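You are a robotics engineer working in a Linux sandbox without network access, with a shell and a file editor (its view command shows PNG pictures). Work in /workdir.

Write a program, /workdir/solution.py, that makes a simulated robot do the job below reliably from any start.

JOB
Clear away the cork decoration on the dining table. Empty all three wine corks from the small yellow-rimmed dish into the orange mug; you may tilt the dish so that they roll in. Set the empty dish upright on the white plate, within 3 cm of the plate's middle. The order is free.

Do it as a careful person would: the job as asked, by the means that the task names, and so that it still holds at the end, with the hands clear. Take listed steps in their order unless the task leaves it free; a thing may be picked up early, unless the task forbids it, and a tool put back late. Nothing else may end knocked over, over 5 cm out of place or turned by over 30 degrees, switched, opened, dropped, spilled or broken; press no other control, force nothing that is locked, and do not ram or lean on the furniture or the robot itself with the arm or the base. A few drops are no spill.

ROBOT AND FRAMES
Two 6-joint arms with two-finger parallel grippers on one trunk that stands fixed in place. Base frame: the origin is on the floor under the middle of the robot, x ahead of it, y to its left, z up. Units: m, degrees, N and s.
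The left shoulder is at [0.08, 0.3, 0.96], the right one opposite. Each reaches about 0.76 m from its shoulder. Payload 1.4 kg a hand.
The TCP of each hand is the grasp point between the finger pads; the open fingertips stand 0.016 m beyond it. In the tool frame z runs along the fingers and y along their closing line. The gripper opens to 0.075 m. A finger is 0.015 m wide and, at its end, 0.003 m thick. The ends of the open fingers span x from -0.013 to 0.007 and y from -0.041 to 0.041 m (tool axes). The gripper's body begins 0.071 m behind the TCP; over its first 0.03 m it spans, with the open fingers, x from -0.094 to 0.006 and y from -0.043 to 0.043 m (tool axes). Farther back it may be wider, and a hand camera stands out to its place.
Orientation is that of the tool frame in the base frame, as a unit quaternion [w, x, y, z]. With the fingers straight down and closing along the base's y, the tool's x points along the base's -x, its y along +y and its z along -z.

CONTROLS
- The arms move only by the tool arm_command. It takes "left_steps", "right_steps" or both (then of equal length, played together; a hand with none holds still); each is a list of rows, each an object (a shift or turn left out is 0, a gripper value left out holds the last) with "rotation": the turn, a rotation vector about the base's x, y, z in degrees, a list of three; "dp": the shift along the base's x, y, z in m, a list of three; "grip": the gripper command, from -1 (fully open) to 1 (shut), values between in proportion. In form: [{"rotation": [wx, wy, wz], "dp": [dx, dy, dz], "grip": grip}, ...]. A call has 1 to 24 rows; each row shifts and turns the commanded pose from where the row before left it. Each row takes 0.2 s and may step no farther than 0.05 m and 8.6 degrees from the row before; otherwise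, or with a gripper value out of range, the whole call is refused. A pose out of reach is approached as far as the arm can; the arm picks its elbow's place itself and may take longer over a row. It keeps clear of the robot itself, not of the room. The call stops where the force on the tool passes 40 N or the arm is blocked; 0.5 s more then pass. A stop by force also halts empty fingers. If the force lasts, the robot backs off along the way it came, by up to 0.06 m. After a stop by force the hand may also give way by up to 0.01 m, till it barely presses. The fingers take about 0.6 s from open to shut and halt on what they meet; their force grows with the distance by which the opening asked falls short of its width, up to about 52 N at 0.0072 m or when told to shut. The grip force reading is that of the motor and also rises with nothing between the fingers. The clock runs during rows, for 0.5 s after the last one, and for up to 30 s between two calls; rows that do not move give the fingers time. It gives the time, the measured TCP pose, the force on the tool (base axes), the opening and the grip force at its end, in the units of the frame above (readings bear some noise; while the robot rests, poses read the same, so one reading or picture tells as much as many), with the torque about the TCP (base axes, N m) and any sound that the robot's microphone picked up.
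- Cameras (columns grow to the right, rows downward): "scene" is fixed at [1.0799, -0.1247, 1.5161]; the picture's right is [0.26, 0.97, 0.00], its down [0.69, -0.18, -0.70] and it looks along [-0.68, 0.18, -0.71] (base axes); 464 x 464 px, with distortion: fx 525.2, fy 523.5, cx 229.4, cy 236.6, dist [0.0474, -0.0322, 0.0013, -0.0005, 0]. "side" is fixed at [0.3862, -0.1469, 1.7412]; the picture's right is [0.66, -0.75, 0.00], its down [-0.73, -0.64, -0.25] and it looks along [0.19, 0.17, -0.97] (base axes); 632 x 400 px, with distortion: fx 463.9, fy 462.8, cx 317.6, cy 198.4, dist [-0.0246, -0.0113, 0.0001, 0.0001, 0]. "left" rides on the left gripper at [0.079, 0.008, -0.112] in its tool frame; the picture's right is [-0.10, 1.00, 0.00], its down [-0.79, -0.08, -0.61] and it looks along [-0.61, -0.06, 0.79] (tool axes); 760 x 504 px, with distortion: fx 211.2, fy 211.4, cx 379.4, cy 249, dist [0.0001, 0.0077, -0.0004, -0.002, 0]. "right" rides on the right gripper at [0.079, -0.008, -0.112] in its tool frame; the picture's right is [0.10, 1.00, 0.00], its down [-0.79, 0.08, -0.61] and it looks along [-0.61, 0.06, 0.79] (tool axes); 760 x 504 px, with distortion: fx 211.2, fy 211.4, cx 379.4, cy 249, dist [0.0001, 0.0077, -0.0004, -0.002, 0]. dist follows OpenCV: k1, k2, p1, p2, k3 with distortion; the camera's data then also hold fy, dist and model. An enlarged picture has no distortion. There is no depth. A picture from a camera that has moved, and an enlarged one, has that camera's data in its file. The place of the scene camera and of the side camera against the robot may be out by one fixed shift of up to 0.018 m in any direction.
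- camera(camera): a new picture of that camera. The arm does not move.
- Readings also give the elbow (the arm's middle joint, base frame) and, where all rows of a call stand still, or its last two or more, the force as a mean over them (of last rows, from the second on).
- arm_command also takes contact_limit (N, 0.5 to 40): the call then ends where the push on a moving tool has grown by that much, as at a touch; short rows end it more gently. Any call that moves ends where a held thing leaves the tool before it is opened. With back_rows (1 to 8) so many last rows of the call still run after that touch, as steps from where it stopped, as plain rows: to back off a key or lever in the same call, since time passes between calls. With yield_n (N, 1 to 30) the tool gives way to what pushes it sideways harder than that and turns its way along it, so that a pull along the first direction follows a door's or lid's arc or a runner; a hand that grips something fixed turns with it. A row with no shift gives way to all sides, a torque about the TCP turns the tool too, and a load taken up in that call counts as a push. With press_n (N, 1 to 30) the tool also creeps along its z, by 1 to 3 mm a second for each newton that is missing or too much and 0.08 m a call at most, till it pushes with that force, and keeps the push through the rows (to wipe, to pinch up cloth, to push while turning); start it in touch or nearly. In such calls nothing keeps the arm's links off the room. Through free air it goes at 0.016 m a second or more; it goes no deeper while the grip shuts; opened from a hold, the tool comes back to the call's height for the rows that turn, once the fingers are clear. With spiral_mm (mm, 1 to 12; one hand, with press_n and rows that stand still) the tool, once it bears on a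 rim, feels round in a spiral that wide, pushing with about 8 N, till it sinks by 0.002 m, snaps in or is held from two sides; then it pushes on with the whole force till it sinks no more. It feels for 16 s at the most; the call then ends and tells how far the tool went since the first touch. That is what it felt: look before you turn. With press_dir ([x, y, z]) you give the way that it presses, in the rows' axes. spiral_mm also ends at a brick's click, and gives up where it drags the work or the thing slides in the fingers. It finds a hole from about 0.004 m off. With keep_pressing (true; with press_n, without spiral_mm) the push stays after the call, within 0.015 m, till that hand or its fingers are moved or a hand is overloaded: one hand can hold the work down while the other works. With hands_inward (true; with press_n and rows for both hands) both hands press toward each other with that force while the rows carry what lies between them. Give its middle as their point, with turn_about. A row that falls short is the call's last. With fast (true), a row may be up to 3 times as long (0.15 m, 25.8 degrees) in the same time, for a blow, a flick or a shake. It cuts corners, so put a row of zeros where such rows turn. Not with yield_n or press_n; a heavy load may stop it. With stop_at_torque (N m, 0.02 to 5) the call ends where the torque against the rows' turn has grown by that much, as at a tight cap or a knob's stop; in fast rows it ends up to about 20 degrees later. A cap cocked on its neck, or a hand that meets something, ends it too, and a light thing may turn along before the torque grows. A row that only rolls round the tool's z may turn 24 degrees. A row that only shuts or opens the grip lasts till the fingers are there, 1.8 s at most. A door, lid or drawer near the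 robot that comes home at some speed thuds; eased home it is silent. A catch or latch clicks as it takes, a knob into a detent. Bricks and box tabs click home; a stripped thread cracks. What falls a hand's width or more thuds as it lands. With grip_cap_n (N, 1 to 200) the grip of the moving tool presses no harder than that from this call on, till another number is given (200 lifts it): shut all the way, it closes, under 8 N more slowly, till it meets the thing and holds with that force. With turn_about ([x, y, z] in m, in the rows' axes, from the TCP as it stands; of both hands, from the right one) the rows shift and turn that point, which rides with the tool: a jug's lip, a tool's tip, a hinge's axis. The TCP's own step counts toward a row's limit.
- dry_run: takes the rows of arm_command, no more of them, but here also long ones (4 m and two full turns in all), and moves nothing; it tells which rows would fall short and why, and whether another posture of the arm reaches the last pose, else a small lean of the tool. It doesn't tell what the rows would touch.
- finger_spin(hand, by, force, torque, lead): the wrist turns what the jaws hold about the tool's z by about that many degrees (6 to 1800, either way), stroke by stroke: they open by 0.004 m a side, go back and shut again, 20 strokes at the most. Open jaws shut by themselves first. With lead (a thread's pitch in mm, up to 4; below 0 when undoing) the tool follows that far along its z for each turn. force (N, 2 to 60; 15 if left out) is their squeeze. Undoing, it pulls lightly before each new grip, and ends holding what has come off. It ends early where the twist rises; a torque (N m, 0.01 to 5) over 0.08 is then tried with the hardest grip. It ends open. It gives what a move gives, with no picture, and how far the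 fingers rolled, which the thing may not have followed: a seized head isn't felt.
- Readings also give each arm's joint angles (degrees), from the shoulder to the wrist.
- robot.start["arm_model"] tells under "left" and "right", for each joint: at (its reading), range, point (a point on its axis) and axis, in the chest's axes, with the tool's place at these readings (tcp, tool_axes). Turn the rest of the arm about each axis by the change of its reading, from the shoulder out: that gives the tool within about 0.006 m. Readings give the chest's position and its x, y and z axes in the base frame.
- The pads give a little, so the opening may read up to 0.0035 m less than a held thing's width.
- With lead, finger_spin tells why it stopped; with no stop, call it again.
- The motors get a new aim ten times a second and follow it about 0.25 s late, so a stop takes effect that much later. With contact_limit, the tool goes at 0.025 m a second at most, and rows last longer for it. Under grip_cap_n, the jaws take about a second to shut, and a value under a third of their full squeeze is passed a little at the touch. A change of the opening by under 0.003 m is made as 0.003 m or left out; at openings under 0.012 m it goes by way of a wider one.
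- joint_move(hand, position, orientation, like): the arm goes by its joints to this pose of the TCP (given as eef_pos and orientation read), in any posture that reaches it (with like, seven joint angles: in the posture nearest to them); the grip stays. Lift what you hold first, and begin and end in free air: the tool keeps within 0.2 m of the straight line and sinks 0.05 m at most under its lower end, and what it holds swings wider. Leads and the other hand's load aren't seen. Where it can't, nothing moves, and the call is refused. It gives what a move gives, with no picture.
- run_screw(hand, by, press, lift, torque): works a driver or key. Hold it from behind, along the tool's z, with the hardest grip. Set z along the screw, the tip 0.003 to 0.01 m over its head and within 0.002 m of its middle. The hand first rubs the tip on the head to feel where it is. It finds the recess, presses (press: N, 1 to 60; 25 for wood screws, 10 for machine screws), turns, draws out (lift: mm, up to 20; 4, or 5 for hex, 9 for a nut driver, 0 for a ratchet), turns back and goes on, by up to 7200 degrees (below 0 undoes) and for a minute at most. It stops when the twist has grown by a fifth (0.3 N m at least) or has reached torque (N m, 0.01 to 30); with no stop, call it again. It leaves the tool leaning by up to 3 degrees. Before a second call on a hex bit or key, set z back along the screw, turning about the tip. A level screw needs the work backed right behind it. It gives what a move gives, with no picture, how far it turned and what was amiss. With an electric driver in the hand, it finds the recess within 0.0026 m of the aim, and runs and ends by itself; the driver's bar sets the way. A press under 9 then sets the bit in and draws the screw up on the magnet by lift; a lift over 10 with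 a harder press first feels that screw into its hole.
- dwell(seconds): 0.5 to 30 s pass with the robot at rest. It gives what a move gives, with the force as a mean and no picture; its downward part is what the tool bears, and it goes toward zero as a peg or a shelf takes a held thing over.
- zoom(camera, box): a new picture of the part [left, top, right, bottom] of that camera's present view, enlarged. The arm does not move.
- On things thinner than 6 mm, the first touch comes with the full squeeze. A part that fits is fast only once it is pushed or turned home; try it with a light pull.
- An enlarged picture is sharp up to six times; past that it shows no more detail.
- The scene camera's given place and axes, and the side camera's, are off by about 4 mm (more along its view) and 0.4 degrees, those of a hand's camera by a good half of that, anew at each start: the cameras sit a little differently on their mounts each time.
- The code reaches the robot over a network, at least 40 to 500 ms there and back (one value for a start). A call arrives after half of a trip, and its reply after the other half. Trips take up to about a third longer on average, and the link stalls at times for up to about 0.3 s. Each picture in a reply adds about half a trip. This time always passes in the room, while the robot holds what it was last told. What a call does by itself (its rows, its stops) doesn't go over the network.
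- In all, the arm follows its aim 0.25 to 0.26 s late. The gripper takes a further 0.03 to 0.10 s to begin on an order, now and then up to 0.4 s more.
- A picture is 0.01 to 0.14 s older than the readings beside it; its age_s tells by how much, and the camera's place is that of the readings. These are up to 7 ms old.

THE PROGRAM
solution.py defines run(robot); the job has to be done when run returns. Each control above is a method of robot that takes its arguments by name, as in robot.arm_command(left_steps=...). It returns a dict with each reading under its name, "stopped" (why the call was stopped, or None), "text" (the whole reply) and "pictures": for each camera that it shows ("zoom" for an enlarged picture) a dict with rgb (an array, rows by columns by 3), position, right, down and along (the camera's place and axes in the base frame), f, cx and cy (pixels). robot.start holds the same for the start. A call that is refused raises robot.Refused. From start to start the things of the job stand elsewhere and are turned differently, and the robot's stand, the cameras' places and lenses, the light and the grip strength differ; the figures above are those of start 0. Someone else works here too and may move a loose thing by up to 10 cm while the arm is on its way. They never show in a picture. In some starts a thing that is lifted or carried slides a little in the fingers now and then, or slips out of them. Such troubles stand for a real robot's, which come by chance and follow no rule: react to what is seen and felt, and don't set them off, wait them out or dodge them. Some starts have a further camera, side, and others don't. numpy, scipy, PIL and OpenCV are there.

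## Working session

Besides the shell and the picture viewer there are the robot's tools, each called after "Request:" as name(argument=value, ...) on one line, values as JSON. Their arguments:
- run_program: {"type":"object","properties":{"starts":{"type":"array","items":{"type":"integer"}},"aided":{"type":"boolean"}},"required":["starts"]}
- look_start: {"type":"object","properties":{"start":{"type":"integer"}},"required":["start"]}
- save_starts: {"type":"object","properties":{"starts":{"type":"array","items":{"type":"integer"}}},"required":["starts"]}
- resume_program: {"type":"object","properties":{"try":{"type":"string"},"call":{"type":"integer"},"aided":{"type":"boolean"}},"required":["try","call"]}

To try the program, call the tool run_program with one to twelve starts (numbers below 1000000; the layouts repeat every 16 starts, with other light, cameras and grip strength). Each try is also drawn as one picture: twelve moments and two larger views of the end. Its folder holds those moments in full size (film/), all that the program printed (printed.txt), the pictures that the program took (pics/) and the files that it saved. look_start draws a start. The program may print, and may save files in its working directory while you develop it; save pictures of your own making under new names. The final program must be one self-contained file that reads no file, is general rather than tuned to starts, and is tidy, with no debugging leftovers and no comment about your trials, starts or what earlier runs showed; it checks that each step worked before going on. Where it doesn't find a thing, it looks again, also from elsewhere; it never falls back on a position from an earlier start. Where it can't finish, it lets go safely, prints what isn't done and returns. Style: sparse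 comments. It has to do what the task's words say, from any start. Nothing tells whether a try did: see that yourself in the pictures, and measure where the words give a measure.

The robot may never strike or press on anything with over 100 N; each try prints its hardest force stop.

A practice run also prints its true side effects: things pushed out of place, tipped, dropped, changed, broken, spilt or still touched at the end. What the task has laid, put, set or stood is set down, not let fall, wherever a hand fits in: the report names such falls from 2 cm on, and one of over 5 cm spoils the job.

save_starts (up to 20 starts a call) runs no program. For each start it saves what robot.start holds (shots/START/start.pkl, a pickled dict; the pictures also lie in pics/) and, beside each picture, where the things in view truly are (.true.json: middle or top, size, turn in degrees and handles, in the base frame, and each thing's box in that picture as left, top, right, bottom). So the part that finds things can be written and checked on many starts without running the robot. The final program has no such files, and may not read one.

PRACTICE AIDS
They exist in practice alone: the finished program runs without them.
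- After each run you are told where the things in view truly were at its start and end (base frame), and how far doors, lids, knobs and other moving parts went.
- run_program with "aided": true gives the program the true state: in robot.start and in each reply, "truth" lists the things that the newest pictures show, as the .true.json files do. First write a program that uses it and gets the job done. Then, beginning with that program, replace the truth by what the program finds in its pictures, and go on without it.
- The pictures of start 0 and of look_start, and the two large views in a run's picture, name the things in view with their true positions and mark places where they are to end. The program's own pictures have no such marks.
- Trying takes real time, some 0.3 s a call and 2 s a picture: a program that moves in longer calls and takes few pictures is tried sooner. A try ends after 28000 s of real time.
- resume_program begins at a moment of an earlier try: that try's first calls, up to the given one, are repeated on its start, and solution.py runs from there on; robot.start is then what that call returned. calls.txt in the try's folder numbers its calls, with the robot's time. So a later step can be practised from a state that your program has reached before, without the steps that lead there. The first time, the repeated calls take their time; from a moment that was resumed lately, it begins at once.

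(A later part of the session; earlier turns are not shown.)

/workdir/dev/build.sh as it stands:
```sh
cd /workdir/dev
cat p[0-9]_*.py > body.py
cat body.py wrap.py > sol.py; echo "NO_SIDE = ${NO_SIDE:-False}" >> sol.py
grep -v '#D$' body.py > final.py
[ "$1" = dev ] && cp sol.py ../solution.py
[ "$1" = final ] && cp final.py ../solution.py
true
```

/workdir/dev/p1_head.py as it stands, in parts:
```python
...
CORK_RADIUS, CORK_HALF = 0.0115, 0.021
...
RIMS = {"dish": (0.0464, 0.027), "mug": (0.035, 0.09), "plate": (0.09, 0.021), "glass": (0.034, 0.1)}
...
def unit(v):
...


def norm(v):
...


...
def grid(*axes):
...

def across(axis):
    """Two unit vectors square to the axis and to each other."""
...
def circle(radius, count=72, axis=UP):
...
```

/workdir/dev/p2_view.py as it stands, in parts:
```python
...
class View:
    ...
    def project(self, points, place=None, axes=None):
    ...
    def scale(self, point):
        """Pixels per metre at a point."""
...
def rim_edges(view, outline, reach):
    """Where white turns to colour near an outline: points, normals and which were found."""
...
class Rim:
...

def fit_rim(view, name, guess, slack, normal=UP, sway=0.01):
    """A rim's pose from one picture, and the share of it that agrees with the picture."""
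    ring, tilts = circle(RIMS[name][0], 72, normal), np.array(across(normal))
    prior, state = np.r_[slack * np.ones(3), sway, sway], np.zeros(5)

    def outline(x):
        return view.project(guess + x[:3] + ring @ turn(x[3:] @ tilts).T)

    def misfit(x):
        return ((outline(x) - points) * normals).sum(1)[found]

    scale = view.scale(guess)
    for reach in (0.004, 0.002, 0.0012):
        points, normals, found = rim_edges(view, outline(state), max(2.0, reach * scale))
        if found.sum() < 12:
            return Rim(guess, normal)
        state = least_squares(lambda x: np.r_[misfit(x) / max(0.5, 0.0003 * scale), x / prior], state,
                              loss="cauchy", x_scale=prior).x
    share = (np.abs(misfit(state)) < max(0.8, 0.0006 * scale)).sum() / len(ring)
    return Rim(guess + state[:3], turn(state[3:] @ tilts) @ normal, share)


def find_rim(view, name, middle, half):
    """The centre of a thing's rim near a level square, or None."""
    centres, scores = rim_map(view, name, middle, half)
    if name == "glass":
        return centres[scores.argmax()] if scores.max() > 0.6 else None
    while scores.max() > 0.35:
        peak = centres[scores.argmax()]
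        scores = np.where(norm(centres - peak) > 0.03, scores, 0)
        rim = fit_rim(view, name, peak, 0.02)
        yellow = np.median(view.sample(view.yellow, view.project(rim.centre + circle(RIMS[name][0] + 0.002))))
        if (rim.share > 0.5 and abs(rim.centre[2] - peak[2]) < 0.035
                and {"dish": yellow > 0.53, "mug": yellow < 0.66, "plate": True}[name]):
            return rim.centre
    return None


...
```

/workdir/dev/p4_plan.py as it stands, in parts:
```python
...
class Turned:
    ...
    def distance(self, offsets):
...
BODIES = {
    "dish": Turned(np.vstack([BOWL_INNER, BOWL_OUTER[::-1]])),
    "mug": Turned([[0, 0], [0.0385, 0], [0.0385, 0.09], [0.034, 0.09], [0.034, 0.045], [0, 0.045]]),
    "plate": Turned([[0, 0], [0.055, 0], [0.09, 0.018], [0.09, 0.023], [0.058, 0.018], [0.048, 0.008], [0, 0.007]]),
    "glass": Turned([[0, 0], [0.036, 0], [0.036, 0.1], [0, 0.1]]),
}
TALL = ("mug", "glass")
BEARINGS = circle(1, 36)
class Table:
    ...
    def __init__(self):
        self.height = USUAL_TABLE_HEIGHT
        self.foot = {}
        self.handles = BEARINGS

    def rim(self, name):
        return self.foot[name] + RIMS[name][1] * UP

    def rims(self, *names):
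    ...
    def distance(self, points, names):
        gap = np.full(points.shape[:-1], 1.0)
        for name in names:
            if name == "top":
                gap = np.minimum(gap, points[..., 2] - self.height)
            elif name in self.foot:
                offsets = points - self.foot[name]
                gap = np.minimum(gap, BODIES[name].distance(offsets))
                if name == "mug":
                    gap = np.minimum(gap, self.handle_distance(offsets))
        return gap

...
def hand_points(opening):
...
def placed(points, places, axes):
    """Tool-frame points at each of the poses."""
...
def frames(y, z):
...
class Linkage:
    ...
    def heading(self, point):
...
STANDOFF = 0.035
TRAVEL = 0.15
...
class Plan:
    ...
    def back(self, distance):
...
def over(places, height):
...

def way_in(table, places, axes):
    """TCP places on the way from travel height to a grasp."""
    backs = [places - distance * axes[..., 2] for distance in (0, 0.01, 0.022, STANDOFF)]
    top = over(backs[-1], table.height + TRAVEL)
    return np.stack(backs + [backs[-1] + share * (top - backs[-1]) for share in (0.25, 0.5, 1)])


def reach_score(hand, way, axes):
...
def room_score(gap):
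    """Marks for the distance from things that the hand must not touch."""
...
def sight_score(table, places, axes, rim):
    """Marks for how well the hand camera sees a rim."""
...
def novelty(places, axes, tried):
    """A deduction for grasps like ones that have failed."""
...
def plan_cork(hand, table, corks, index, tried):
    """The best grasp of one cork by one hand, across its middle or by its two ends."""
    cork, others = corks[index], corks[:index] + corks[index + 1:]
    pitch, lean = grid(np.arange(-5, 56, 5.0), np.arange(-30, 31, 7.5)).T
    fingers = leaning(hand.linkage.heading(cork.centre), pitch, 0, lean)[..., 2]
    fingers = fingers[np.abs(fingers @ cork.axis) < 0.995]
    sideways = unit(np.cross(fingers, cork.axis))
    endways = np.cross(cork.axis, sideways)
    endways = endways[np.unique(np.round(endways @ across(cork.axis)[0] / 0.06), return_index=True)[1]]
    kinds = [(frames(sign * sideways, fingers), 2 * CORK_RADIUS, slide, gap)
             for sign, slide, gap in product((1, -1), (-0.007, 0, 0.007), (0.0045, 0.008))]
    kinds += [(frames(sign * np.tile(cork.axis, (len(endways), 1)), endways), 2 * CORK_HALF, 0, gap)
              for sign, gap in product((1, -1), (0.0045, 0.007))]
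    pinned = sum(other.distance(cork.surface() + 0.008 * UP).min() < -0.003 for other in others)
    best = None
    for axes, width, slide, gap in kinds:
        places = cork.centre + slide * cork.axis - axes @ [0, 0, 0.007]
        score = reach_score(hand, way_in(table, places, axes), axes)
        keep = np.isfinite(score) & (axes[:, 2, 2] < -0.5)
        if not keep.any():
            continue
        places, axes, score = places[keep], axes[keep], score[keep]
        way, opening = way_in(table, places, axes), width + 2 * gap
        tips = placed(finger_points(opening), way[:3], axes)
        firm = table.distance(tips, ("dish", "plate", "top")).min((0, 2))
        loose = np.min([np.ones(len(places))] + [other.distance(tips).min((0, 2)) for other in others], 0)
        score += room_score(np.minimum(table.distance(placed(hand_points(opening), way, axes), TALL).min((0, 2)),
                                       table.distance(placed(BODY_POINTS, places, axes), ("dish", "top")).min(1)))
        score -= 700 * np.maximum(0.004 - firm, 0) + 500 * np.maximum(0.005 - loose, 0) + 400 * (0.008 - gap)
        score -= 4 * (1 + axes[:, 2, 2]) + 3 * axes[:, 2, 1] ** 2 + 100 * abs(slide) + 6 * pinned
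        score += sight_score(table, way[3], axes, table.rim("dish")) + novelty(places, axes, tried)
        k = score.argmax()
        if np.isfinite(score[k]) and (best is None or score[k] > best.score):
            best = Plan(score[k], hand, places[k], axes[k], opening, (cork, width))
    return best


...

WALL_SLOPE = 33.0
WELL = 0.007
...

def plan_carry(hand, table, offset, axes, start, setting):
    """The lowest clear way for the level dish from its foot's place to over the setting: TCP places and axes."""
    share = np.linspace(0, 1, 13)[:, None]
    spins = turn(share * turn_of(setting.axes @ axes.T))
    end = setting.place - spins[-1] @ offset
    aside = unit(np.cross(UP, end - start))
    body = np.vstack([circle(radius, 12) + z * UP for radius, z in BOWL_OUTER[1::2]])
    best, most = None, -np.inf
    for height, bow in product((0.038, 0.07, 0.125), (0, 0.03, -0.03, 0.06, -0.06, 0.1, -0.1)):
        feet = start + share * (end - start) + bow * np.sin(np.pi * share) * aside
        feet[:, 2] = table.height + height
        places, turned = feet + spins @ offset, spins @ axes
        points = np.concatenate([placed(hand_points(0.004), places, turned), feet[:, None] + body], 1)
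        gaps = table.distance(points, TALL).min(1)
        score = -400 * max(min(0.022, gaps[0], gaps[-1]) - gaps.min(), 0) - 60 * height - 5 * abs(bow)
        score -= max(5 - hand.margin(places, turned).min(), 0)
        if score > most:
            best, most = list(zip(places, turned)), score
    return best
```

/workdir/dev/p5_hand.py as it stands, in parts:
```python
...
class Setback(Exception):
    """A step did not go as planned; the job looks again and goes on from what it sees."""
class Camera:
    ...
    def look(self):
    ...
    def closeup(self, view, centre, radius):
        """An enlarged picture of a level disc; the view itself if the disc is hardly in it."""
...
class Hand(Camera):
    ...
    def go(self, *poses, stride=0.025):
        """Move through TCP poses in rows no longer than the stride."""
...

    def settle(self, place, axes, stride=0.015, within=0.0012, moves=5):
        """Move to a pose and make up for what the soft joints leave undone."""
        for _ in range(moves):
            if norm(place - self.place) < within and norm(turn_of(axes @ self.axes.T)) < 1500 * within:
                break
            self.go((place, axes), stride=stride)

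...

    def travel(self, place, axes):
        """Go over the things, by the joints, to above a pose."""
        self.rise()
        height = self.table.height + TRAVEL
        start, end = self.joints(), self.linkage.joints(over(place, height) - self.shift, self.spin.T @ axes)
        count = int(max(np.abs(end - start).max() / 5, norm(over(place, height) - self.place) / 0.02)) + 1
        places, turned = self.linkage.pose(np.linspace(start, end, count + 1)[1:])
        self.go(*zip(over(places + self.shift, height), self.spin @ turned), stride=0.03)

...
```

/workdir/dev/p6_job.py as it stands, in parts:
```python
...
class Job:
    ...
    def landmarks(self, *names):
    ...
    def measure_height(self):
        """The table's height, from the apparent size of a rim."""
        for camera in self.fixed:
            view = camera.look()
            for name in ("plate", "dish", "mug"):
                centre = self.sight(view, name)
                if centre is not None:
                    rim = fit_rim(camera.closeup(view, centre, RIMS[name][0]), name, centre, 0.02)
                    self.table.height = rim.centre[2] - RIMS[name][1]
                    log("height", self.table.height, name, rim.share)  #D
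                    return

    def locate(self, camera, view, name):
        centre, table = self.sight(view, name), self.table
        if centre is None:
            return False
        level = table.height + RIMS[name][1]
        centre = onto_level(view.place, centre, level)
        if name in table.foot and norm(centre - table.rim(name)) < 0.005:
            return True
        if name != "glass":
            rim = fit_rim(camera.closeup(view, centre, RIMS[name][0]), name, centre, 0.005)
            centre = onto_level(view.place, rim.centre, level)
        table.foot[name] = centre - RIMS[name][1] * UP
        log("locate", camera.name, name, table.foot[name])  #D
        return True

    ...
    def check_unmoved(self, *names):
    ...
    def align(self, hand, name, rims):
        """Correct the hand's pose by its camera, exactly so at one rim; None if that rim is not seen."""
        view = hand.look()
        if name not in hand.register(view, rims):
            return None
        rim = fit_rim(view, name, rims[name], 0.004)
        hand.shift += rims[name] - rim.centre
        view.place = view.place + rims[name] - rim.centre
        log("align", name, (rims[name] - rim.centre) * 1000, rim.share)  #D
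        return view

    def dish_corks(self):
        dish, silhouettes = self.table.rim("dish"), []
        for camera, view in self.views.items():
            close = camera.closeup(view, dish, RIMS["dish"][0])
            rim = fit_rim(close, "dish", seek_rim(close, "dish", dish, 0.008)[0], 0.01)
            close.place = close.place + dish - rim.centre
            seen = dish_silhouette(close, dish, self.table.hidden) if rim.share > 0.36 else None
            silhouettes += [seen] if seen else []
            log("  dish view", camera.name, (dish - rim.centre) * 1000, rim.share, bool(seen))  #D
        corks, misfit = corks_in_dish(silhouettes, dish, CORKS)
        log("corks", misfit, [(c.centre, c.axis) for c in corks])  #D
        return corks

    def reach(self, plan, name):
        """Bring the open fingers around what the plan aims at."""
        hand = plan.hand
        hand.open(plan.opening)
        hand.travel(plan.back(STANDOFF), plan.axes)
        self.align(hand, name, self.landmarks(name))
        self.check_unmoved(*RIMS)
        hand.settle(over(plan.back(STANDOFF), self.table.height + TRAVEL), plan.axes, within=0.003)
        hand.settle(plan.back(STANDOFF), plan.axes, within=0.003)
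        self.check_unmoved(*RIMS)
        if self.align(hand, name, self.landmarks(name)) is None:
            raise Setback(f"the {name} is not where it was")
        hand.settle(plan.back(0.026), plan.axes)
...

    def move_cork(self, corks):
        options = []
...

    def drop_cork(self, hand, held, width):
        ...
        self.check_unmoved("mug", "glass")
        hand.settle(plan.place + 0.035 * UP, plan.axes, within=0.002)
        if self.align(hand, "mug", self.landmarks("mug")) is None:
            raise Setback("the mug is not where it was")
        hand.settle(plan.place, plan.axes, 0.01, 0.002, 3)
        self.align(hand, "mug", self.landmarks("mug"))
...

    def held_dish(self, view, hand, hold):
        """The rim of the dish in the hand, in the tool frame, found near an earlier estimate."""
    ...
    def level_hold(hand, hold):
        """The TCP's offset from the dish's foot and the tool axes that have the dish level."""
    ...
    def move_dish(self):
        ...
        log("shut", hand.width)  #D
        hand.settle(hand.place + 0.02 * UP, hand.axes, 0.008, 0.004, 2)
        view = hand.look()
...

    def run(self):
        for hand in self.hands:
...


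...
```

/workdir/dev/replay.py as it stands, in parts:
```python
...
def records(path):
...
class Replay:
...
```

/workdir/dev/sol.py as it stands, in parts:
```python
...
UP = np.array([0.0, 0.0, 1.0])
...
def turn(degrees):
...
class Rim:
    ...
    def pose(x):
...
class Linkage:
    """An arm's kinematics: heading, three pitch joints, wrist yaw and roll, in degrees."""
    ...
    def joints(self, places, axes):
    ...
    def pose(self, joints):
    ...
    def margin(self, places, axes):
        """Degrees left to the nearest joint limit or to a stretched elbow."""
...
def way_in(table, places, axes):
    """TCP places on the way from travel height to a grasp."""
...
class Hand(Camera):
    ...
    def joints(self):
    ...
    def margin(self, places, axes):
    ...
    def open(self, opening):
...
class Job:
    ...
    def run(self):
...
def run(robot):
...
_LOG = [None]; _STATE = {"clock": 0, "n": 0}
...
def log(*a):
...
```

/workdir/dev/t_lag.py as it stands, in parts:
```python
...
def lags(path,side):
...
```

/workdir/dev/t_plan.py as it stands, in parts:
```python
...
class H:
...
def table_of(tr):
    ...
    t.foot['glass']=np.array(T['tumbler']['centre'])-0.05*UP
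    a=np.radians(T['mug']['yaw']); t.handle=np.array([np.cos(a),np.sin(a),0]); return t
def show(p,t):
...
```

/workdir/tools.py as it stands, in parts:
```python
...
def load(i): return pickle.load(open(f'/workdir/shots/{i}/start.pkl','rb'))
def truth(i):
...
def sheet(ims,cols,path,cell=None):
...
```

```bash
cd /workdir/dev; cat > t_lag2.py <<'E'
from t_lag import *
np.set_printoptions(linewidth=200,formatter={'float':lambda x:'%5.1f'%x})
cols=[]
for i,path in enumerate(sys.argv[1:]):
    o=lags(path,'right'); st,L=records(path); lk=Linkage(st['arm_model']['right'],np.array(st['chest position']))
    cols.append(['%2d %s %s'%(len(L[n-1][1]['right_steps']),(c-q)[:4],(lk.pose(c)[0]-lk.pose(q)[0])*1000)+(' dc %s'%dc[1:4] if i==0 else '') for n,c,q,dc,dq,r in o[-64:]])
for r in zip(*cols): print(' | '.join(r))
E
python t_lag2.py ../runs/007_start0 ../runs/007_start21
```

```text
 2 [  0.1  -2.0   1.1  -0.7] [ -0.9   0.3  12.5] dc [ -2.8  -2.4   5.2] |  2 [  0.1  -1.2  -0.7   0.3] [ -0.1   0.6  13.5]
 4 [  0.0  -1.6   1.5  -0.9] [ -1.1   0.1   7.3] dc [  0.0   0.0   0.0] |  4 [  0.1  -1.2  -0.4   0.3] [ -0.5   0.3  12.7]
 2 [  0.0   1.0   0.4  -0.3] [ -0.7   0.8 -10.6] dc [  2.8   2.4  -5.2] |  2 [  0.1   0.9   0.5  -0.4] [ -0.4   0.5 -10.0]
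 4 [  0.0   1.0   0.3  -0.2] [ -0.6   0.8 -10.5] dc [  0.0   0.0   0.0] |  4 [  0.1   0.7   0.7  -0.5] [ -0.3   0.5  -9.6]
 6 [  0.1  -1.5   1.0  -0.4] [ -1.9   0.0   8.3] dc [ -2.8  -2.4   5.2] |  6 [  0.0  -1.1  -0.0   0.1] [ -0.6  -0.4   9.8]
 4 [  0.1  -1.3   0.6  -0.1] [ -1.9   0.0   8.2] dc [  0.0   0.0   0.0] |  4 [  0.1  -1.0   0.0   0.1] [ -0.7  -0.3   8.8]
 6 [  0.0   0.9  -0.4  -0.3] [  1.5   2.1  -5.2] dc [  2.8   2.4  -5.2] |  6 [  0.1   0.7   0.4  -0.5] [  0.3   0.5  -7.9]
 4 [  0.1   0.8  -0.3  -0.3] [  1.4   2.1  -5.3] dc [  0.0   0.0   0.0] |  4 [  0.1   0.7   0.3  -0.4] [  0.4   0.5  -7.9]
12 [ -0.0  -1.0   0.4  -0.2] [ -0.8   0.0   7.0] dc [ -2.8  -2.4   5.2] | 12 [  0.0  -0.9  -0.9   0.4] [  0.3   0.4  11.6]
 4 [ -0.0  -1.1   0.6  -0.3] [ -0.8   0.0   6.7] dc [  0.0   0.0   0.0] |  4 [  0.0  -0.9  -0.7   0.4] [  0.2   0.3  11.5]
12 [  0.1   0.4   0.7  -0.8] [  0.1   1.8  -6.1] dc [  2.8   2.4  -5.2] | 12 [  0.1   0.7   0.6  -0.7] [  0.6   0.9  -8.2]
 4 [  0.1   0.4   0.7  -0.8] [  0.1   1.7  -6.1] dc [  0.0   0.0   0.0] |  4 [  0.1   0.7   0.5  -0.7] [  0.6   0.9  -8.1]
24 [  0.1  -0.7  -0.8   0.6] [ -1.2   0.5   9.2] dc [ -2.8  -2.4   5.2] | 24 [  0.1  -0.5  -1.1   0.8] [ -0.6   0.4   9.3]
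 4 [  0.1  -0.4  -1.3   1.0] [ -1.2   0.7   9.2] dc [  0.0   0.0   0.0] |  4 [  0.1  -0.5  -1.1   0.8] [ -0.6   0.4   9.3]
24 [  0.1   0.4   0.5  -1.0] [  1.2   2.4  -5.0] dc [  2.8   2.4  -5.2] | 24 [  0.1   0.4   0.5  -0.9] [  1.6   1.3  -5.6]
 4 [  0.1   0.4   0.5  -1.0] [  1.2   2.4  -5.0] dc [  0.0   0.0   0.0] |  4 [  0.0   0.4   0.5  -0.9] [  1.6   1.2  -5.5]
12 [  0.0  -0.8   0.2   0.1] [ -1.3   0.2   6.0] dc [ -2.8  -2.4   5.2] | 12 [  0.0  -0.9  -0.1   0.2] [ -0.5  -0.6   8.2]
 4 [  0.0  -0.7  -0.0   0.2] [ -1.2   0.2   6.2] dc [  0.0   0.0   0.0] |  4 [  0.0  -0.9  -0.1   0.2] [ -0.5  -0.6   8.1]
12 [  0.1   0.5   0.2  -0.4] [  0.1   1.6  -4.9] dc [  2.8   2.4  -5.2] | 12 [ -0.0   0.6   0.5  -0.7] [  1.2   0.5  -7.3]
 4 [  0.1   0.4   0.3  -0.5] [  0.1   1.6  -5.0] dc [  0.0   0.0   0.0] |  4 [ -0.0   0.6   0.5  -0.7] [  1.2   0.5  -7.2]
 3 [  0.1   0.2   0.1  -0.1] [ -0.8   1.0  -2.6] dc [ -0.3  -0.1   0.4] |  3 [  0.0   0.4   0.0  -0.2] [  0.4   0.4  -3.7]
 3 [  0.0  -0.2   0.5  -0.1] [ -1.0  -0.1  -0.8] dc [ -0.3  -0.1   0.4] |  3 [ -0.0  -0.2   0.6  -0.4] [  0.1  -0.5  -1.4]
 3 [ -0.0  -0.7   0.7  -0.1] [ -1.5  -0.4   2.2] dc [ -0.3  -0.1   0.4] |  3 [  0.0  -0.3   0.6  -0.3] [ -0.4  -0.6  -0.3]
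 3 [  0.0  -0.7   0.6  -0.2] [ -1.3   0.2   3.2] dc [ -0.3  -0.2   0.4] |  3 [ -0.0  -0.5   0.3   0.1] [ -1.0  -0.9   2.7]
 3 [  0.0  -1.0   1.3  -0.6] [ -1.5  -0.3   2.8] dc [ -0.3  -0.2   0.4] |  3 [  0.1  -0.5   0.3  -0.0] [ -0.8  -0.1   2.7]
 3 [ -0.0  -1.2   1.0  -0.3] [ -1.6  -0.9   5.2] dc [ -0.2  -0.2   0.4] |  3 [ -0.0  -0.9   0.8  -0.2] [ -0.8  -1.3   3.8]
 3 [ -0.0  -1.1   1.6  -0.5] [ -2.5  -1.1   1.5] dc [ -0.2  -0.2   0.5] |  3 [  0.0  -1.1   1.2  -0.3] [ -2.0  -1.5   3.1]
 3 [ -0.0  -1.5   1.8  -0.6] [ -2.4  -1.2   4.2] dc [ -0.2  -0.2   0.5] |  3 [  0.0  -1.4   1.3  -0.4] [ -1.7  -1.6   6.2]
 3 [ -0.1  -1.6   2.1  -1.2] [ -0.9  -0.8   4.0] dc [  0.2   0.2  -0.5] |  3 [  0.0  -1.1   1.3  -0.7] [ -0.6  -0.9   4.0]
 3 [  0.1  -0.9   1.3  -0.8] [ -1.2   0.3   1.5] dc [  0.2   0.2  -0.5] |  3 [  0.0  -0.9   1.2  -0.8] [ -0.1  -0.2   2.7]
 3 [  0.0  -1.0   1.5  -1.0] [ -0.7   0.2   1.7] dc [  0.2   0.2  -0.4] |  3 [  0.0  -0.6   1.0  -0.7] [  0.1  -0.2   0.8]
 3 [ -0.0  -0.6   0.9  -0.6] [ -0.3   0.2   1.2] dc [  0.3   0.2  -0.4] |  3 [ -0.0  -0.3   0.9  -0.7] [  0.3  -0.1  -1.3]
 3 [ -0.0  -0.4   0.9  -0.6] [ -0.4   0.2  -0.5] dc [  0.3   0.2  -0.4] |  3 [  0.0  -0.2   0.7  -0.6] [  0.5   0.3  -1.4]
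 3 [  0.1  -0.1   0.5  -0.4] [ -0.4   0.8  -1.8] dc [  0.3   0.1  -0.4] |  3 [ -0.0   0.0   0.7  -0.6] [  0.4   0.2  -3.7]
 3 [  0.0   0.1   1.0  -0.8] [ -0.2   0.6  -4.9] dc [  0.3   0.1  -0.4] |  3 [  0.0   0.5   0.5  -0.4] [  0.4  -0.1  -6.4]
 3 [  0.0   0.3   1.0  -0.9] [ -0.2   0.8  -7.5] dc [  0.3   0.1  -0.4] |  3 [ -0.0   0.4   0.4  -0.4] [  0.4   0.1  -5.4]
 1 [ -0.0   0.5  -0.0  -0.1] [  0.2   0.8  -3.7] dc [  0.2  -0.9   0.7] |  1 [ -0.0   0.7  -0.7   0.3] [  0.5   0.1  -3.1]
 1 [  0.0   0.5  -0.3   0.1] [ -0.2   0.8  -3.3] dc [  0.3  -0.9   0.7] |  1 [ -0.0   0.6  -0.6   0.3] [  0.4  -0.0  -3.0]
 1 [  0.0   0.5  -0.1   0.2] [ -0.7   0.2  -3.6] dc [  0.3  -1.0   0.7] |  1 [  0.0   0.7  -0.4   0.2] [  0.3  -0.2  -4.2]
 1 [ -0.0   0.4   0.1   0.0] [ -0.6   0.1  -3.9] dc [  0.3  -1.0   0.7] |  1 [  0.0   0.9  -0.9   0.5] [  0.4   0.3  -4.0]
 1 [  0.0   0.2   0.5  -0.1] [ -1.0   0.2  -4.2] dc [  0.3  -1.1   0.8] |  1 [  0.0   0.7  -0.4   0.2] [  0.2  -0.1  -4.2]
 1 [  0.0   0.3   0.5  -0.2] [ -0.5   0.1  -4.8] dc [  0.4  -1.2   0.8] |  1 [ -0.0   0.9  -0.9   0.6] [  0.1  -0.2  -3.8]
 1 [  0.1   0.3   0.3  -0.1] [ -0.9   0.4  -4.2] dc [  0.4  -1.2   0.8] |  1 [ -0.0   0.6  -0.3   0.3] [ -0.1  -0.3  -4.4]
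 1 [  0.1   0.2   0.5  -0.1] [ -1.4   0.1  -4.3] dc [  0.4  -1.3   0.9] |  1 [  0.0   0.4  -0.0   0.1] [ -0.3  -0.2  -3.7]
 1 [  0.1  -0.4   0.4  -0.4] [ -0.3   1.1   1.6] dc [ -0.4   1.3  -0.9] |  1 [ -0.0   0.0   1.1  -0.5] [ -0.7  -0.5  -5.6]
 1 [ -0.0  -1.0   0.1  -0.4] [  1.0   1.1   8.5] dc [ -0.4   1.2  -0.8] |  1 [ -0.0  -0.7   0.9  -0.8] [  0.7   0.3   2.1]
 1 [  0.0  -1.4   1.5  -1.0] [ -0.4   0.7   5.6] dc [ -0.4   1.2  -0.8] |  1 [ -0.0  -0.7   0.7  -0.6] [  0.3  -0.0   3.3]
 1 [  0.1  -1.4   1.0  -0.8] [ -0.3   0.9   8.0] dc [ -0.3   1.1  -0.8] |  1 [  0.0  -0.9   0.7  -0.6] [  0.6   0.2   4.9]
 1 [  0.0  -1.4   1.3  -1.0] [ -0.1   0.7   6.3] dc [ -0.3   1.0  -0.7] |  1 [ -0.0  -1.1   0.5  -0.6] [  1.0   0.3   7.8]
 1 [  0.1  -1.3   0.9  -0.9] [  0.0   2.1   7.6] dc [ -0.3   1.0  -0.7] |  1 [ -0.0  -0.9   0.3  -0.3] [  0.6   0.1   6.8]
 1 [  0.1  -1.1   0.6  -0.5] [ -0.1   1.3   7.1] dc [ -0.3   0.9  -0.7] |  1 [ -0.0  -0.8   0.2  -0.3] [  1.0   0.1   6.5]
 1 [ -0.0  -1.2   0.7  -0.6] [  0.4   0.4   7.0] dc [ -0.2   0.9  -0.7] |  1 [ -0.0  -1.1   0.8  -0.6] [  0.5  -0.0   6.1]
 1 [ -0.0  -0.8   0.0  -0.2] [  0.7   1.0   7.4] dc [ -0.9   1.7  -0.8] |  1 [ -0.1  -1.0   0.2  -0.3] [  0.9   0.1   7.8]
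 1 [  0.1  -1.0   0.4  -0.5] [  0.4   1.3   7.6] dc [ -0.9   1.6  -0.7] |  1 [ -0.0  -1.1   0.7  -0.6] [  0.5   0.1   7.1]
 1 [ -0.0  -1.2   0.7  -0.6] [ -0.3   0.7   7.6] dc [ -0.8   1.5  -0.7] |  1 [ -0.1  -1.0   0.4  -0.4] [  0.9  -0.0   7.3]
 1 [  0.0  -1.1   0.7  -0.6] [  0.2   0.8   6.5] dc [ -0.8   1.4  -0.6] |  1 [ -0.0  -1.0   0.5  -0.5] [  0.5  -0.2   6.5]
 1 [ -0.0  -1.1   0.5  -0.4] [  0.1   0.4   7.5] dc [ -0.8   1.4  -0.6] |  1 [ -0.0  -1.1   0.6  -0.6] [  0.8  -0.1   6.5]
 1 [ -0.0  -1.2   0.7  -0.6] [ -0.1   0.6   7.1] dc [ -0.8   1.3  -0.6] |  1 [ -0.1  -1.1   0.7  -0.7] [  0.9  -0.2   6.2]
 1 [ -0.0  -0.4  -0.1  -0.1] [  0.4   0.7   4.0] dc [  0.8  -1.3   0.6] |  1 [ -0.0  -0.3  -0.5   0.0] [  1.6   0.7   5.6]
 1 [  0.1   0.2   0.8  -0.3] [ -1.6  -0.0  -5.4] dc [  0.8  -1.4   0.6] |  1 [ -0.0   0.5  -0.8   0.3] [  1.3   0.4  -0.7]
 1 [  0.0   0.3   0.1   0.0] [ -0.8   0.4  -3.1] dc [  0.8  -1.4   0.6] |  1 [ -0.1   0.9  -0.6   0.4] [  0.5  -0.2  -4.5]
 1 [  0.0   0.4  -0.3   0.4] [ -1.0   0.1  -2.7] dc [  0.8  -1.5   0.7] |  1 [  0.1   0.7  -0.6   0.3] [  0.4   0.7  -3.3]
 1 [  0.1   0.5  -0.4   0.4] [ -0.9   0.4  -2.9] dc [  0.9  -1.6   0.7] |  1 [ -0.0   0.9  -0.9   0.5] [  0.8  -0.1  -3.8]
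 1 [  0.0   0.9  -1.2   0.8] [ -0.1   0.8  -2.8] dc [  0.9  -1.7   0.8] |  1 [  0.0   1.1  -1.2   0.6] [  0.7   0.5  -3.8]
```

```bash
cd /workdir/dev; cat > t_r1.py <<'E'
import sol; from sol import *
from replay import *
sol._LOG[0]=open('/dev/null','w')
orig=sol.plan_setting; A=[]
def spy(*a): A.append(a); return orig(*a)
sol.plan_setting=spy
job=Job(Replay('../runs/006_start0',184))
try: job.run()
except End as e: print(e)
hand,table,off,axes,target=A[-1]
print(off,target,axes)
for angle in np.arange(-90,91,15):
    s=turn(angle*UP); way=way_in(table,target+off@s.T,s@axes)
    print(angle,[hand.margin(w,s@axes).round() for w in way[[0,3,6]]],hand.linkage.joints(way[0]-hand.shift,hand.spin.T@s@axes).round())
print(hand.linkage.limits.T)
for a in A[:-1]: print(a[0].name,len(a[2]),np.sort(orig(*a)[0])[-5:])
E
python t_r1.py
```

```text
(184, 'arm_command')
[[-0.04212015  0.01607847  0.02786485]] [0.68639191 0.16664893 0.76156669] [[[ 0.28949586  0.87024618  0.39857714]
  [ 0.95518219 -0.2357692  -0.17899683]
  [-0.06179909  0.43253263 -0.89949786]]]
-90 [array([-44.]), array([-43.]), array([-43.])] [[  -1.   86.    0.  108.   23. -162.]]
-75 [array([-61.]), array([-59.]), array([-59.])] [[  -2.   86.    0.  101.   25. -179.]]
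-60 [array([-45.]), array([-47.]), array([-47.])] [[ -3.  85.   0.  94.  25. 163.]]
-45 [array([-27.]), array([-28.]), array([-28.])] [[ -5.  85.   0.  86.  23. 145.]]
-30 [array([-18.]), array([-10.]), array([-18.])] [[ -7.  85.   0.  80.  18. 127.]]
-15 [array([7.]), array([8.]), array([-8.])] [[-11.  73.  25.  62.  12. 109.]]
0 [array([8.]), array([18.]), array([-1.])] [[-14.  72.  26.  59.   5.  92.]]
15 [array([-6.]), array([9.]), array([-18.])] [[-17.  79.  12.  66.  -3.  76.]]
30 [array([-18.]), array([-18.]), array([-18.])] [[-19.  86.   0.  74. -10.  60.]]
45 [array([-18.]), array([-18.]), array([-18.])] [[-21.  86.   0.  77. -17.  44.]]
60 [array([-18.]), array([-18.]), array([-18.])] [[-22.  86.   0.  82. -21.  28.]]
75 [array([-18.]), array([-18.]), array([-18.])] [[-22.  86.   0.  88. -24.  11.]]
90 [array([-18.]), array([-18.]), array([-18.])] [[-22.  87.   0.  95. -26.  -4.]]
[[-160.5         -88.0025225    18.          -74.22133848  -88.
  -118.        ]
 [ 160.5         117.9974775   161.21757397  101.77866152   88.
   118.        ]]
right 200 [-inf -inf -inf -inf -inf]
left 200 [-0. -0. -0. -0. -0.]
```

```bash
cd /workdir/dev; cat > pic.py <<'E'
import sys; sys.path.insert(0,'..')
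from replay import *; from tools import sheet
st,L=records('../runs/'+sys.argv[1]); ims=[]
for n in sys.argv[2:]:
    p=list(L[int(n)-1][2]['pictures'].values())[0]; ims.append(np.uint8(p['rgb']))
sheet(ims,2 if len(ims)<5 else 3,'../pics/a.png',(600,400) if len(ims)<5 else (456,304))
E
python pic.py 006_start0 127 149 172 184
```

```text
(no output)
```

View /workdir/pics/a.png

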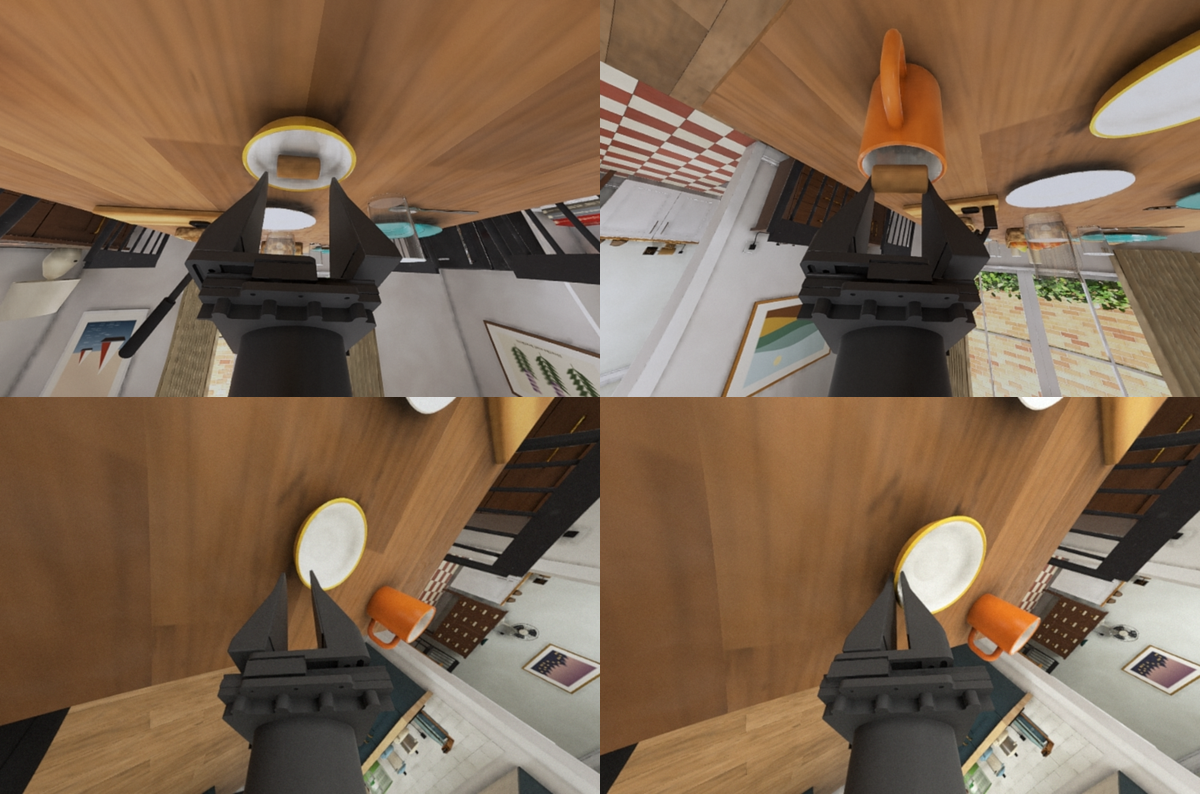

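```bash
cd /workdir/dev; python - <<'E'
def sub(s,a,b,n=1):
    assert s.count(a)>=1,a
    return s.replace(a,b) if n==0 else s.replace(a,b,n)
s=open('p2_view.py').read()
a=s.index('def fit_rim'); b=s.index('def find_rim')
s=s[:a]+'''def fit_rim(views, name, guess, slack, normal=UP, sway=0.01):
    """A rim's pose, and the share of it that agrees with the best of the pictures."""
    ring, tilts = circle(RIMS[name][0], 72, normal), np.array(across(normal))
    prior, state = np.r_[[slack] * 3, sway, sway], np.zeros(5)
    noises = [max(0.5, 0.0003 * view.scale(guess)) for view in views]

    def outlines(x):
        return [view.project(guess + x[:3] + ring @ turn(x[3:] @ tilts).T) for view in views]

    def misfits(x):
        return [((outline - points) * normals).sum(1)[found] / noise
                for outline, (points, normals, found), noise in zip(outlines(x), edges, noises)]

    for reach in (0.004, 0.002, 0.0012):
        edges = [rim_edges(view, outline, max(2.0, reach * view.scale(guess)))
                 for view, outline in zip(views, outlines(state))]
        if sum(found.sum() for _, _, found in edges) < 12:
            return Rim(guess, normal)
        state = least_squares(lambda x: np.concatenate(misfits(x) + [x / prior]), state,
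                              loss="cauchy", x_scale=prior).x
    share = max((np.abs(misfit) < 1.8).sum() for misfit in misfits(state)) / len(ring)
    return Rim(guess + state[:3], turn(state[3:] @ tilts) @ normal, share)


'''+s[b:]
s=sub(s,"fit_rim(view, name, peak","fit_rim([view], name, peak")
open('p2_view.py','w').write(s)

s=open('p4_plan.py').read()
s=sub(s,"        self.handles = BEARINGS\n","        self.handles = BEARINGS\n        self.dish_tilt = np.eye(3)\n")
s=sub(s,'''        return self.foot[name] + RIMS[name][1] * UP
''','''        return self.foot[name] + RIMS[name][1] * (self.dish_tilt[:, 2] if name == "dish" else UP)
''')
s=sub(s,'''                gap = np.minimum(gap, BODIES[name].distance(offsets))
''','''                gap = np.minimum(gap, BODIES[name].distance(offsets @ self.dish_tilt if name == "dish" else offsets))
''')
s=sub(s,'''def way_in(table, places, axes):
    """TCP places on the way from travel height to a grasp."""
    backs = [places - distance * axes[..., 2] for distance in (0, 0.01, 0.022, STANDOFF)]''','''def way_in(table, places, axes, standoff=STANDOFF):
    """TCP places from a grasp back along the fingers and then up to travel height."""
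    backs = [places - share * standoff * axes[..., 2] for share in (0, 0.3, 0.6, 1)]''')
s=sub(s,'''    kinds = [(frames(sign * sideways, fingers), 2 * CORK_RADIUS, slide, gap)
             for sign, slide, gap in product((1, -1), (-0.007, 0, 0.007), (0.0045, 0.008))]
    kinds += [(frames(sign * np.tile(cork.axis, (len(endways), 1)), endways), 2 * CORK_HALF, 0, gap)
              for sign, gap in product((1, -1), (0.0045, 0.007))]''','''    kinds = [(frames(sign * sideways, fingers), 2 * CORK_RADIUS, slide, gap, 0.007)
             for sign, slide, gap in product((1, -1), (-0.007, 0, 0.007), (0.0045, 0.008))]
    kinds += [(frames(sign * np.tile(cork.axis, (len(endways), 1)), endways), 2 * CORK_HALF, 0, gap, short)
              for sign, gap, short in product((1, -1), (0.0045, 0.007), (0.007, 0.01))]''')
s=sub(s,"for axes, width, slide, gap in kinds:","for axes, width, slide, gap, short in kinds:")
s=sub(s,"axes @ [0, 0, 0.007]","axes @ [0, 0, short]")
s=sub(s,"100 * abs(slide) + 6 * pinned","100 * abs(slide) + 300 * (short - 0.007) + 6 * pinned")
a=s.index('WALL_SLOPE = 33.0'); b=s.index('def plan_carry')
s=s[:a]+'''WALL_SLOPE = 26.0
WELL = 0.007
PINCH_OPEN, PINCH_RELEASE = 0.024, 0.018
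RETREAT = 0.07


def plan_setting(hand, table, offsets, axes):
    """For each hold on the level dish: the marks, TCP place and axes of its best pose on the plate."""
    best = np.full(len(axes), -np.inf), np.zeros_like(offsets), axes.copy()
    middle = table.foot["plate"] + WELL * UP
    inward = unit((hand.linkage.base - middle) * [1, 1, 0])
    for angle, short in product(np.arange(-90, 91, 7.5), (0, 0.007, 0.014)):
        spin = turn(angle * UP)
        places, turned = middle + short * inward + offsets @ spin.T, spin @ axes
        way = way_in(table, places, turned, RETREAT)
        score = reach_score(hand, way, turned) - 0.01 * abs(angle) - 12000 * short ** 2
        good = np.flatnonzero(score > best[0])
        if not len(good):
            continue
        points = placed(hand_points(PINCH_RELEASE), np.vstack([way[:, good], [places[good] + 0.03 * UP]]), turned[good])
        score[good] += room_score(table.distance(points, TALL).min((0, 2)))
        score[good] += room_score(0.11 - (points - middle)[..., 0].max((0, 2)))
        score[good] -= 700 * np.maximum(0.004 - table.distance(points[0], ("plate", "top")).min(1), 0)
        better = score > best[0]
        for kept, new in zip(best, (score, places, turned)):
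            kept[better] = new[better]
    return best


def pinch_axes(out, slope, swing, sign):
    """Tool axes with the pads flat on a wall that leans outward by the slope, swung in the wall's plane."""
    slope, swing = np.radians(slope)[..., None], np.radians(swing)[:, None]
    down, face = -np.sin(slope) * out - np.cos(slope) * UP, np.cos(slope) * out - np.sin(slope) * UP
    return frames(sign[:, None] * face, np.cos(swing) * down + np.sin(swing) * np.cross(UP, out))


def plan_dish(hand, table, tried):
    """The best pinch on the dish's wall that also lets this hand set it on the plate."""
    foot, tilt = table.foot["dish"], table.dish_tilt
    bearing, misfit, swing, sign = grid(np.arange(-105, 106, 7.5) + 180 + hand.linkage.heading(foot),
                                        [-8, 0, 8, 16], np.arange(-45, 46, 15.0), [1, -1]).T
    out = np.stack([np.cos(np.radians(bearing)), np.sin(np.radians(bearing)), 0 * bearing], 1)
    axes, held = tilt @ pinch_axes(out, WALL_SLOPE + misfit, swing, sign), pinch_axes(out, WALL_SLOPE, swing, sign)
    wall = 0.0437 * out + 0.021 * UP
    places, offsets = foot + wall @ tilt.T - 0.006 * axes[..., 2], wall - 0.006 * held[..., 2]
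    score = reach_score(hand, way_in(table, places, axes), axes) - 0.15 * np.abs(misfit) - 0.0006 * swing ** 2
    keep = np.isfinite(score)
    if not keep.any():
        return None
    places, axes, offsets, held, score = (a[keep] for a in (places, axes, offsets, held, score))
    way = way_in(table, places, axes)
    points = placed(hand_points(PINCH_OPEN), np.vstack([way, [places + 0.04 * UP]]), axes)
    score += room_score(table.distance(points, TALL).min((0, 2)))
    score -= 700 * np.maximum(0.004 - table.distance(points[0], ("plate", "top")).min(1), 0)
    score += sight_score(table, way[3], axes, table.rim("dish")) + novelty(places, axes, tried)
    keep = np.argsort(-score)[:250]
    score = score[keep] + plan_setting(hand, table, offsets[keep], held[keep])[0]
    k = keep[score.argmax()]
    return Plan(score.max(), hand, places[k], axes[k], PINCH_OPEN) if np.isfinite(score.max()) else None


'''+s[b:]
s=sub(s,"(0.038, 0.07, 0.125)","(0.035, 0.07, 0.125)")
open('p4_plan.py','w').write(s)

s=open('p5_hand.py').read()
a=s.index('    def settle'); b=s.index('    def travel')
s=s[:a]+'''    def ease(self, place, axes, direction, spare=0.012):
        """Close in on a pose along a direction, in ever shorter moves that never turn back.

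        Friction leaves each move some millimetres undone; spare limits how much is made up in all.
        """
        budget = (place - self.place) @ direction + spare
        while (left := (place - self.place) @ direction) > 0.001 and budget > 0:
            step = min(max(0.45 * left, 0.003), left, 0.012)
            self.go((place - (left - step) * direction, axes), stride=0.003)
            budget -= max(step, 0.002)

    def lower(self, place, axes):
        """Come straight down to a pose from travel height."""
        self.go((over(place, self.place[2]), axes), (place + 0.022 * UP, axes), stride=0.012)
        self.ease(place, axes, -UP)

    def rise(self):
        height = self.table.height + TRAVEL
        for _ in range(2):
            if self.place[2] < height - 0.008:
                self.go((over(self.place, height + 0.005), self.axes), stride=0.015)

'''+s[b:]
open('p5_hand.py','w').write(s)

s=open('p6_job.py').read()
s=sub(s,"fit_rim(camera.closeup(view, centre, RIMS[name][0]), name","fit_rim([camera.closeup(view, centre, RIMS[name][0])], name",0)
s=sub(s,"fit_rim(view,","fit_rim([view],",0); s=sub(s,"fit_rim(close,","fit_rim([close],")
s=sub(s,"norm(centre - table.rim(name)) < 0.005","norm(centre - table.rim(name)) < 0.002")
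a=s.index("        hand.settle(over(plan.back(STANDOFF)"); b=s.index("    def move_cork")
s=s[:a]+'''        hand.lower(plan.back(STANDOFF), plan.axes)
        self.check_unmoved(*RIMS)
        if self.align(hand, name, self.landmarks(name)) is None:
            raise Setback(f"the {name} is not where it was")
        hand.ease(plan.place, plan.axes, plan.axes[:, 2], 0.008)

'''+s[b:]
s=sub(s,"hand.settle(plan.place + 0.035 * UP, plan.axes, within=0.002)","hand.lower(plan.place + 0.025 * UP, plan.axes)")
s=sub(s,"hand.settle(plan.place, plan.axes, 0.01, 0.002, 3)","hand.ease(plan.place, plan.axes, -UP, 0.006)")
a=s.index("        hand.settle(hand.place + 0.02 * UP"); b=s.index("    def run(self)")
s=s[:a]+'''        hand.ease(hand.place + 0.015 * UP, hand.axes, UP, 0.02)
        hold = self.held_dish(hand.look(), hand, hold)
        offset, axes = self.level_hold(hand, hold)
        scores, places, turned = plan_setting(hand, table, offset[None], axes[None])
        if not np.isfinite(scores[0]):
            raise Setback("the plate is out of reach with this hold")
        setting = Plan(scores[0], hand, places[0], turned[0], PINCH_RELEASE)
        target = setting.place - setting.axes @ axes.T @ offset
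        way = plan_carry(hand, table, offset, axes, hand.place - offset, setting)
        log("setting", setting.score, setting.place, hand.linkage.joints(setting.place, setting.axes), way[6][0])  #D
        hand.ease(*way[0], UP)
        for part in (way[1:3], way[3:8], way[8:]):
            hand.go(*part, stride=0.02)
        self.check_unmoved("plate")
        for height in (0.012, -0.002):
            view = self.align(hand, "plate", table.rims("plate", "mug"))
            if view is None:
                raise Setback("the plate is not where it was")
            hold = self.held_dish(view, hand, hold)
            offset, axes = self.level_hold(hand, hold)
            hand.ease(target + offset + height * UP, axes, -UP, 0.012 if height > 0 else 0.005)
        self.held_dish(self.align(hand, "plate", table.rims("plate", "mug")), hand, hold)  #D
        log("target", target)  #D
        hand.open(PINCH_RELEASE)
        place, axes = hand.place, hand.axes
        hand.ease(place - 0.025 * axes[:, 2], axes, -axes[:, 2], 0.02)
        hand.go((place - RETREAT * axes[:, 2], axes), stride=0.012)
        hand.rise()

'''+s[b:]
open('p6_job.py','w').write(s)
s=open('t_plan.py').read()
s=s.replace("t.handle=np.array([np.cos(a),np.sin(a),0])","t.handles=np.array([[np.cos(a),np.sin(a),0]])")
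open('t_plan.py','w').write(s)
E
sh build.sh dev; cat > t_plan2.py <<'E'
from t_plan import *
for i in range(16):
    st=load(i); t=table_of(truth(i)); hands=[H(st,s) for s in ('right','left')]; t0=time.time()
    print(i,[show(plan_dish(h,t,[]),t) for h in hands],'%.1fs'%(time.time()-t0))
E
python t_plan2.py
```

```text
0 ['None', 'l s-1.1 open24 tilt26 ytilt26 bend82 roll68 z26'] 1.2s
1 ['r s-11.4 open24 tilt51 ytilt26 bend97 roll62 z25', 'l s-1.2 open24 tilt30 ytilt26 bend78 roll50 z26'] 2.2s
2 ['None', 'l s-1.1 open24 tilt26 ytilt-26 bend106 roll-93 z26'] 1.4s
3 ['None', 'l s-1.1 open24 tilt26 ytilt-26 bend106 roll-93 z26'] 1.5s
4 ['None', 'l s-1.1 open24 tilt26 ytilt-26 bend105 roll-93 z26'] 1.6s
5 ['None', 'l s-1.1 open24 tilt26 ytilt-26 bend112 roll-83 z26'] 1.4s
6 ['None', 'l s-1.8 open24 tilt30 ytilt26 bend72 roll65 z26'] 1.1s
7 ['None', 'l s-1.1 open24 tilt26 ytilt-26 bend97 roll-75 z26'] 1.8s
8 ['None', 'l s-1.1 open24 tilt26 ytilt26 bend106 roll56 z26'] 1.7s
9 ['r s-11.5 open24 tilt39 ytilt-26 bend83 roll-93 z26', 'l s-1.1 open24 tilt26 ytilt26 bend77 roll59 z26'] 1.6s
10 ['None', 'l s-1.1 open24 tilt26 ytilt26 bend64 roll43 z26'] 1.4s
11 ['r s-3.8 open24 tilt39 ytilt-26 bend85 roll-93 z26', 'l s-1.1 open24 tilt26 ytilt26 bend93 roll58 z26'] 2.1s
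12 ['r s-5.2 open24 tilt39 ytilt-26 bend85 roll-93 z26', 'l s-1.2 open24 tilt30 ytilt26 bend78 roll50 z26'] 2.3s
13 ['r s-11.6 open24 tilt39 ytilt26 bend85 roll92 z26', 'l s-1.1 open24 tilt26 ytilt26 bend87 roll49 z26'] 1.6s
14 ['None', 'l s-1.1 open24 tilt26 ytilt-26 bend106 roll-93 z26'] 1.4s
15 ['None', 'l s-1.1 open24 tilt26 ytilt26 bend75 roll15 z26'] 2.2s
```

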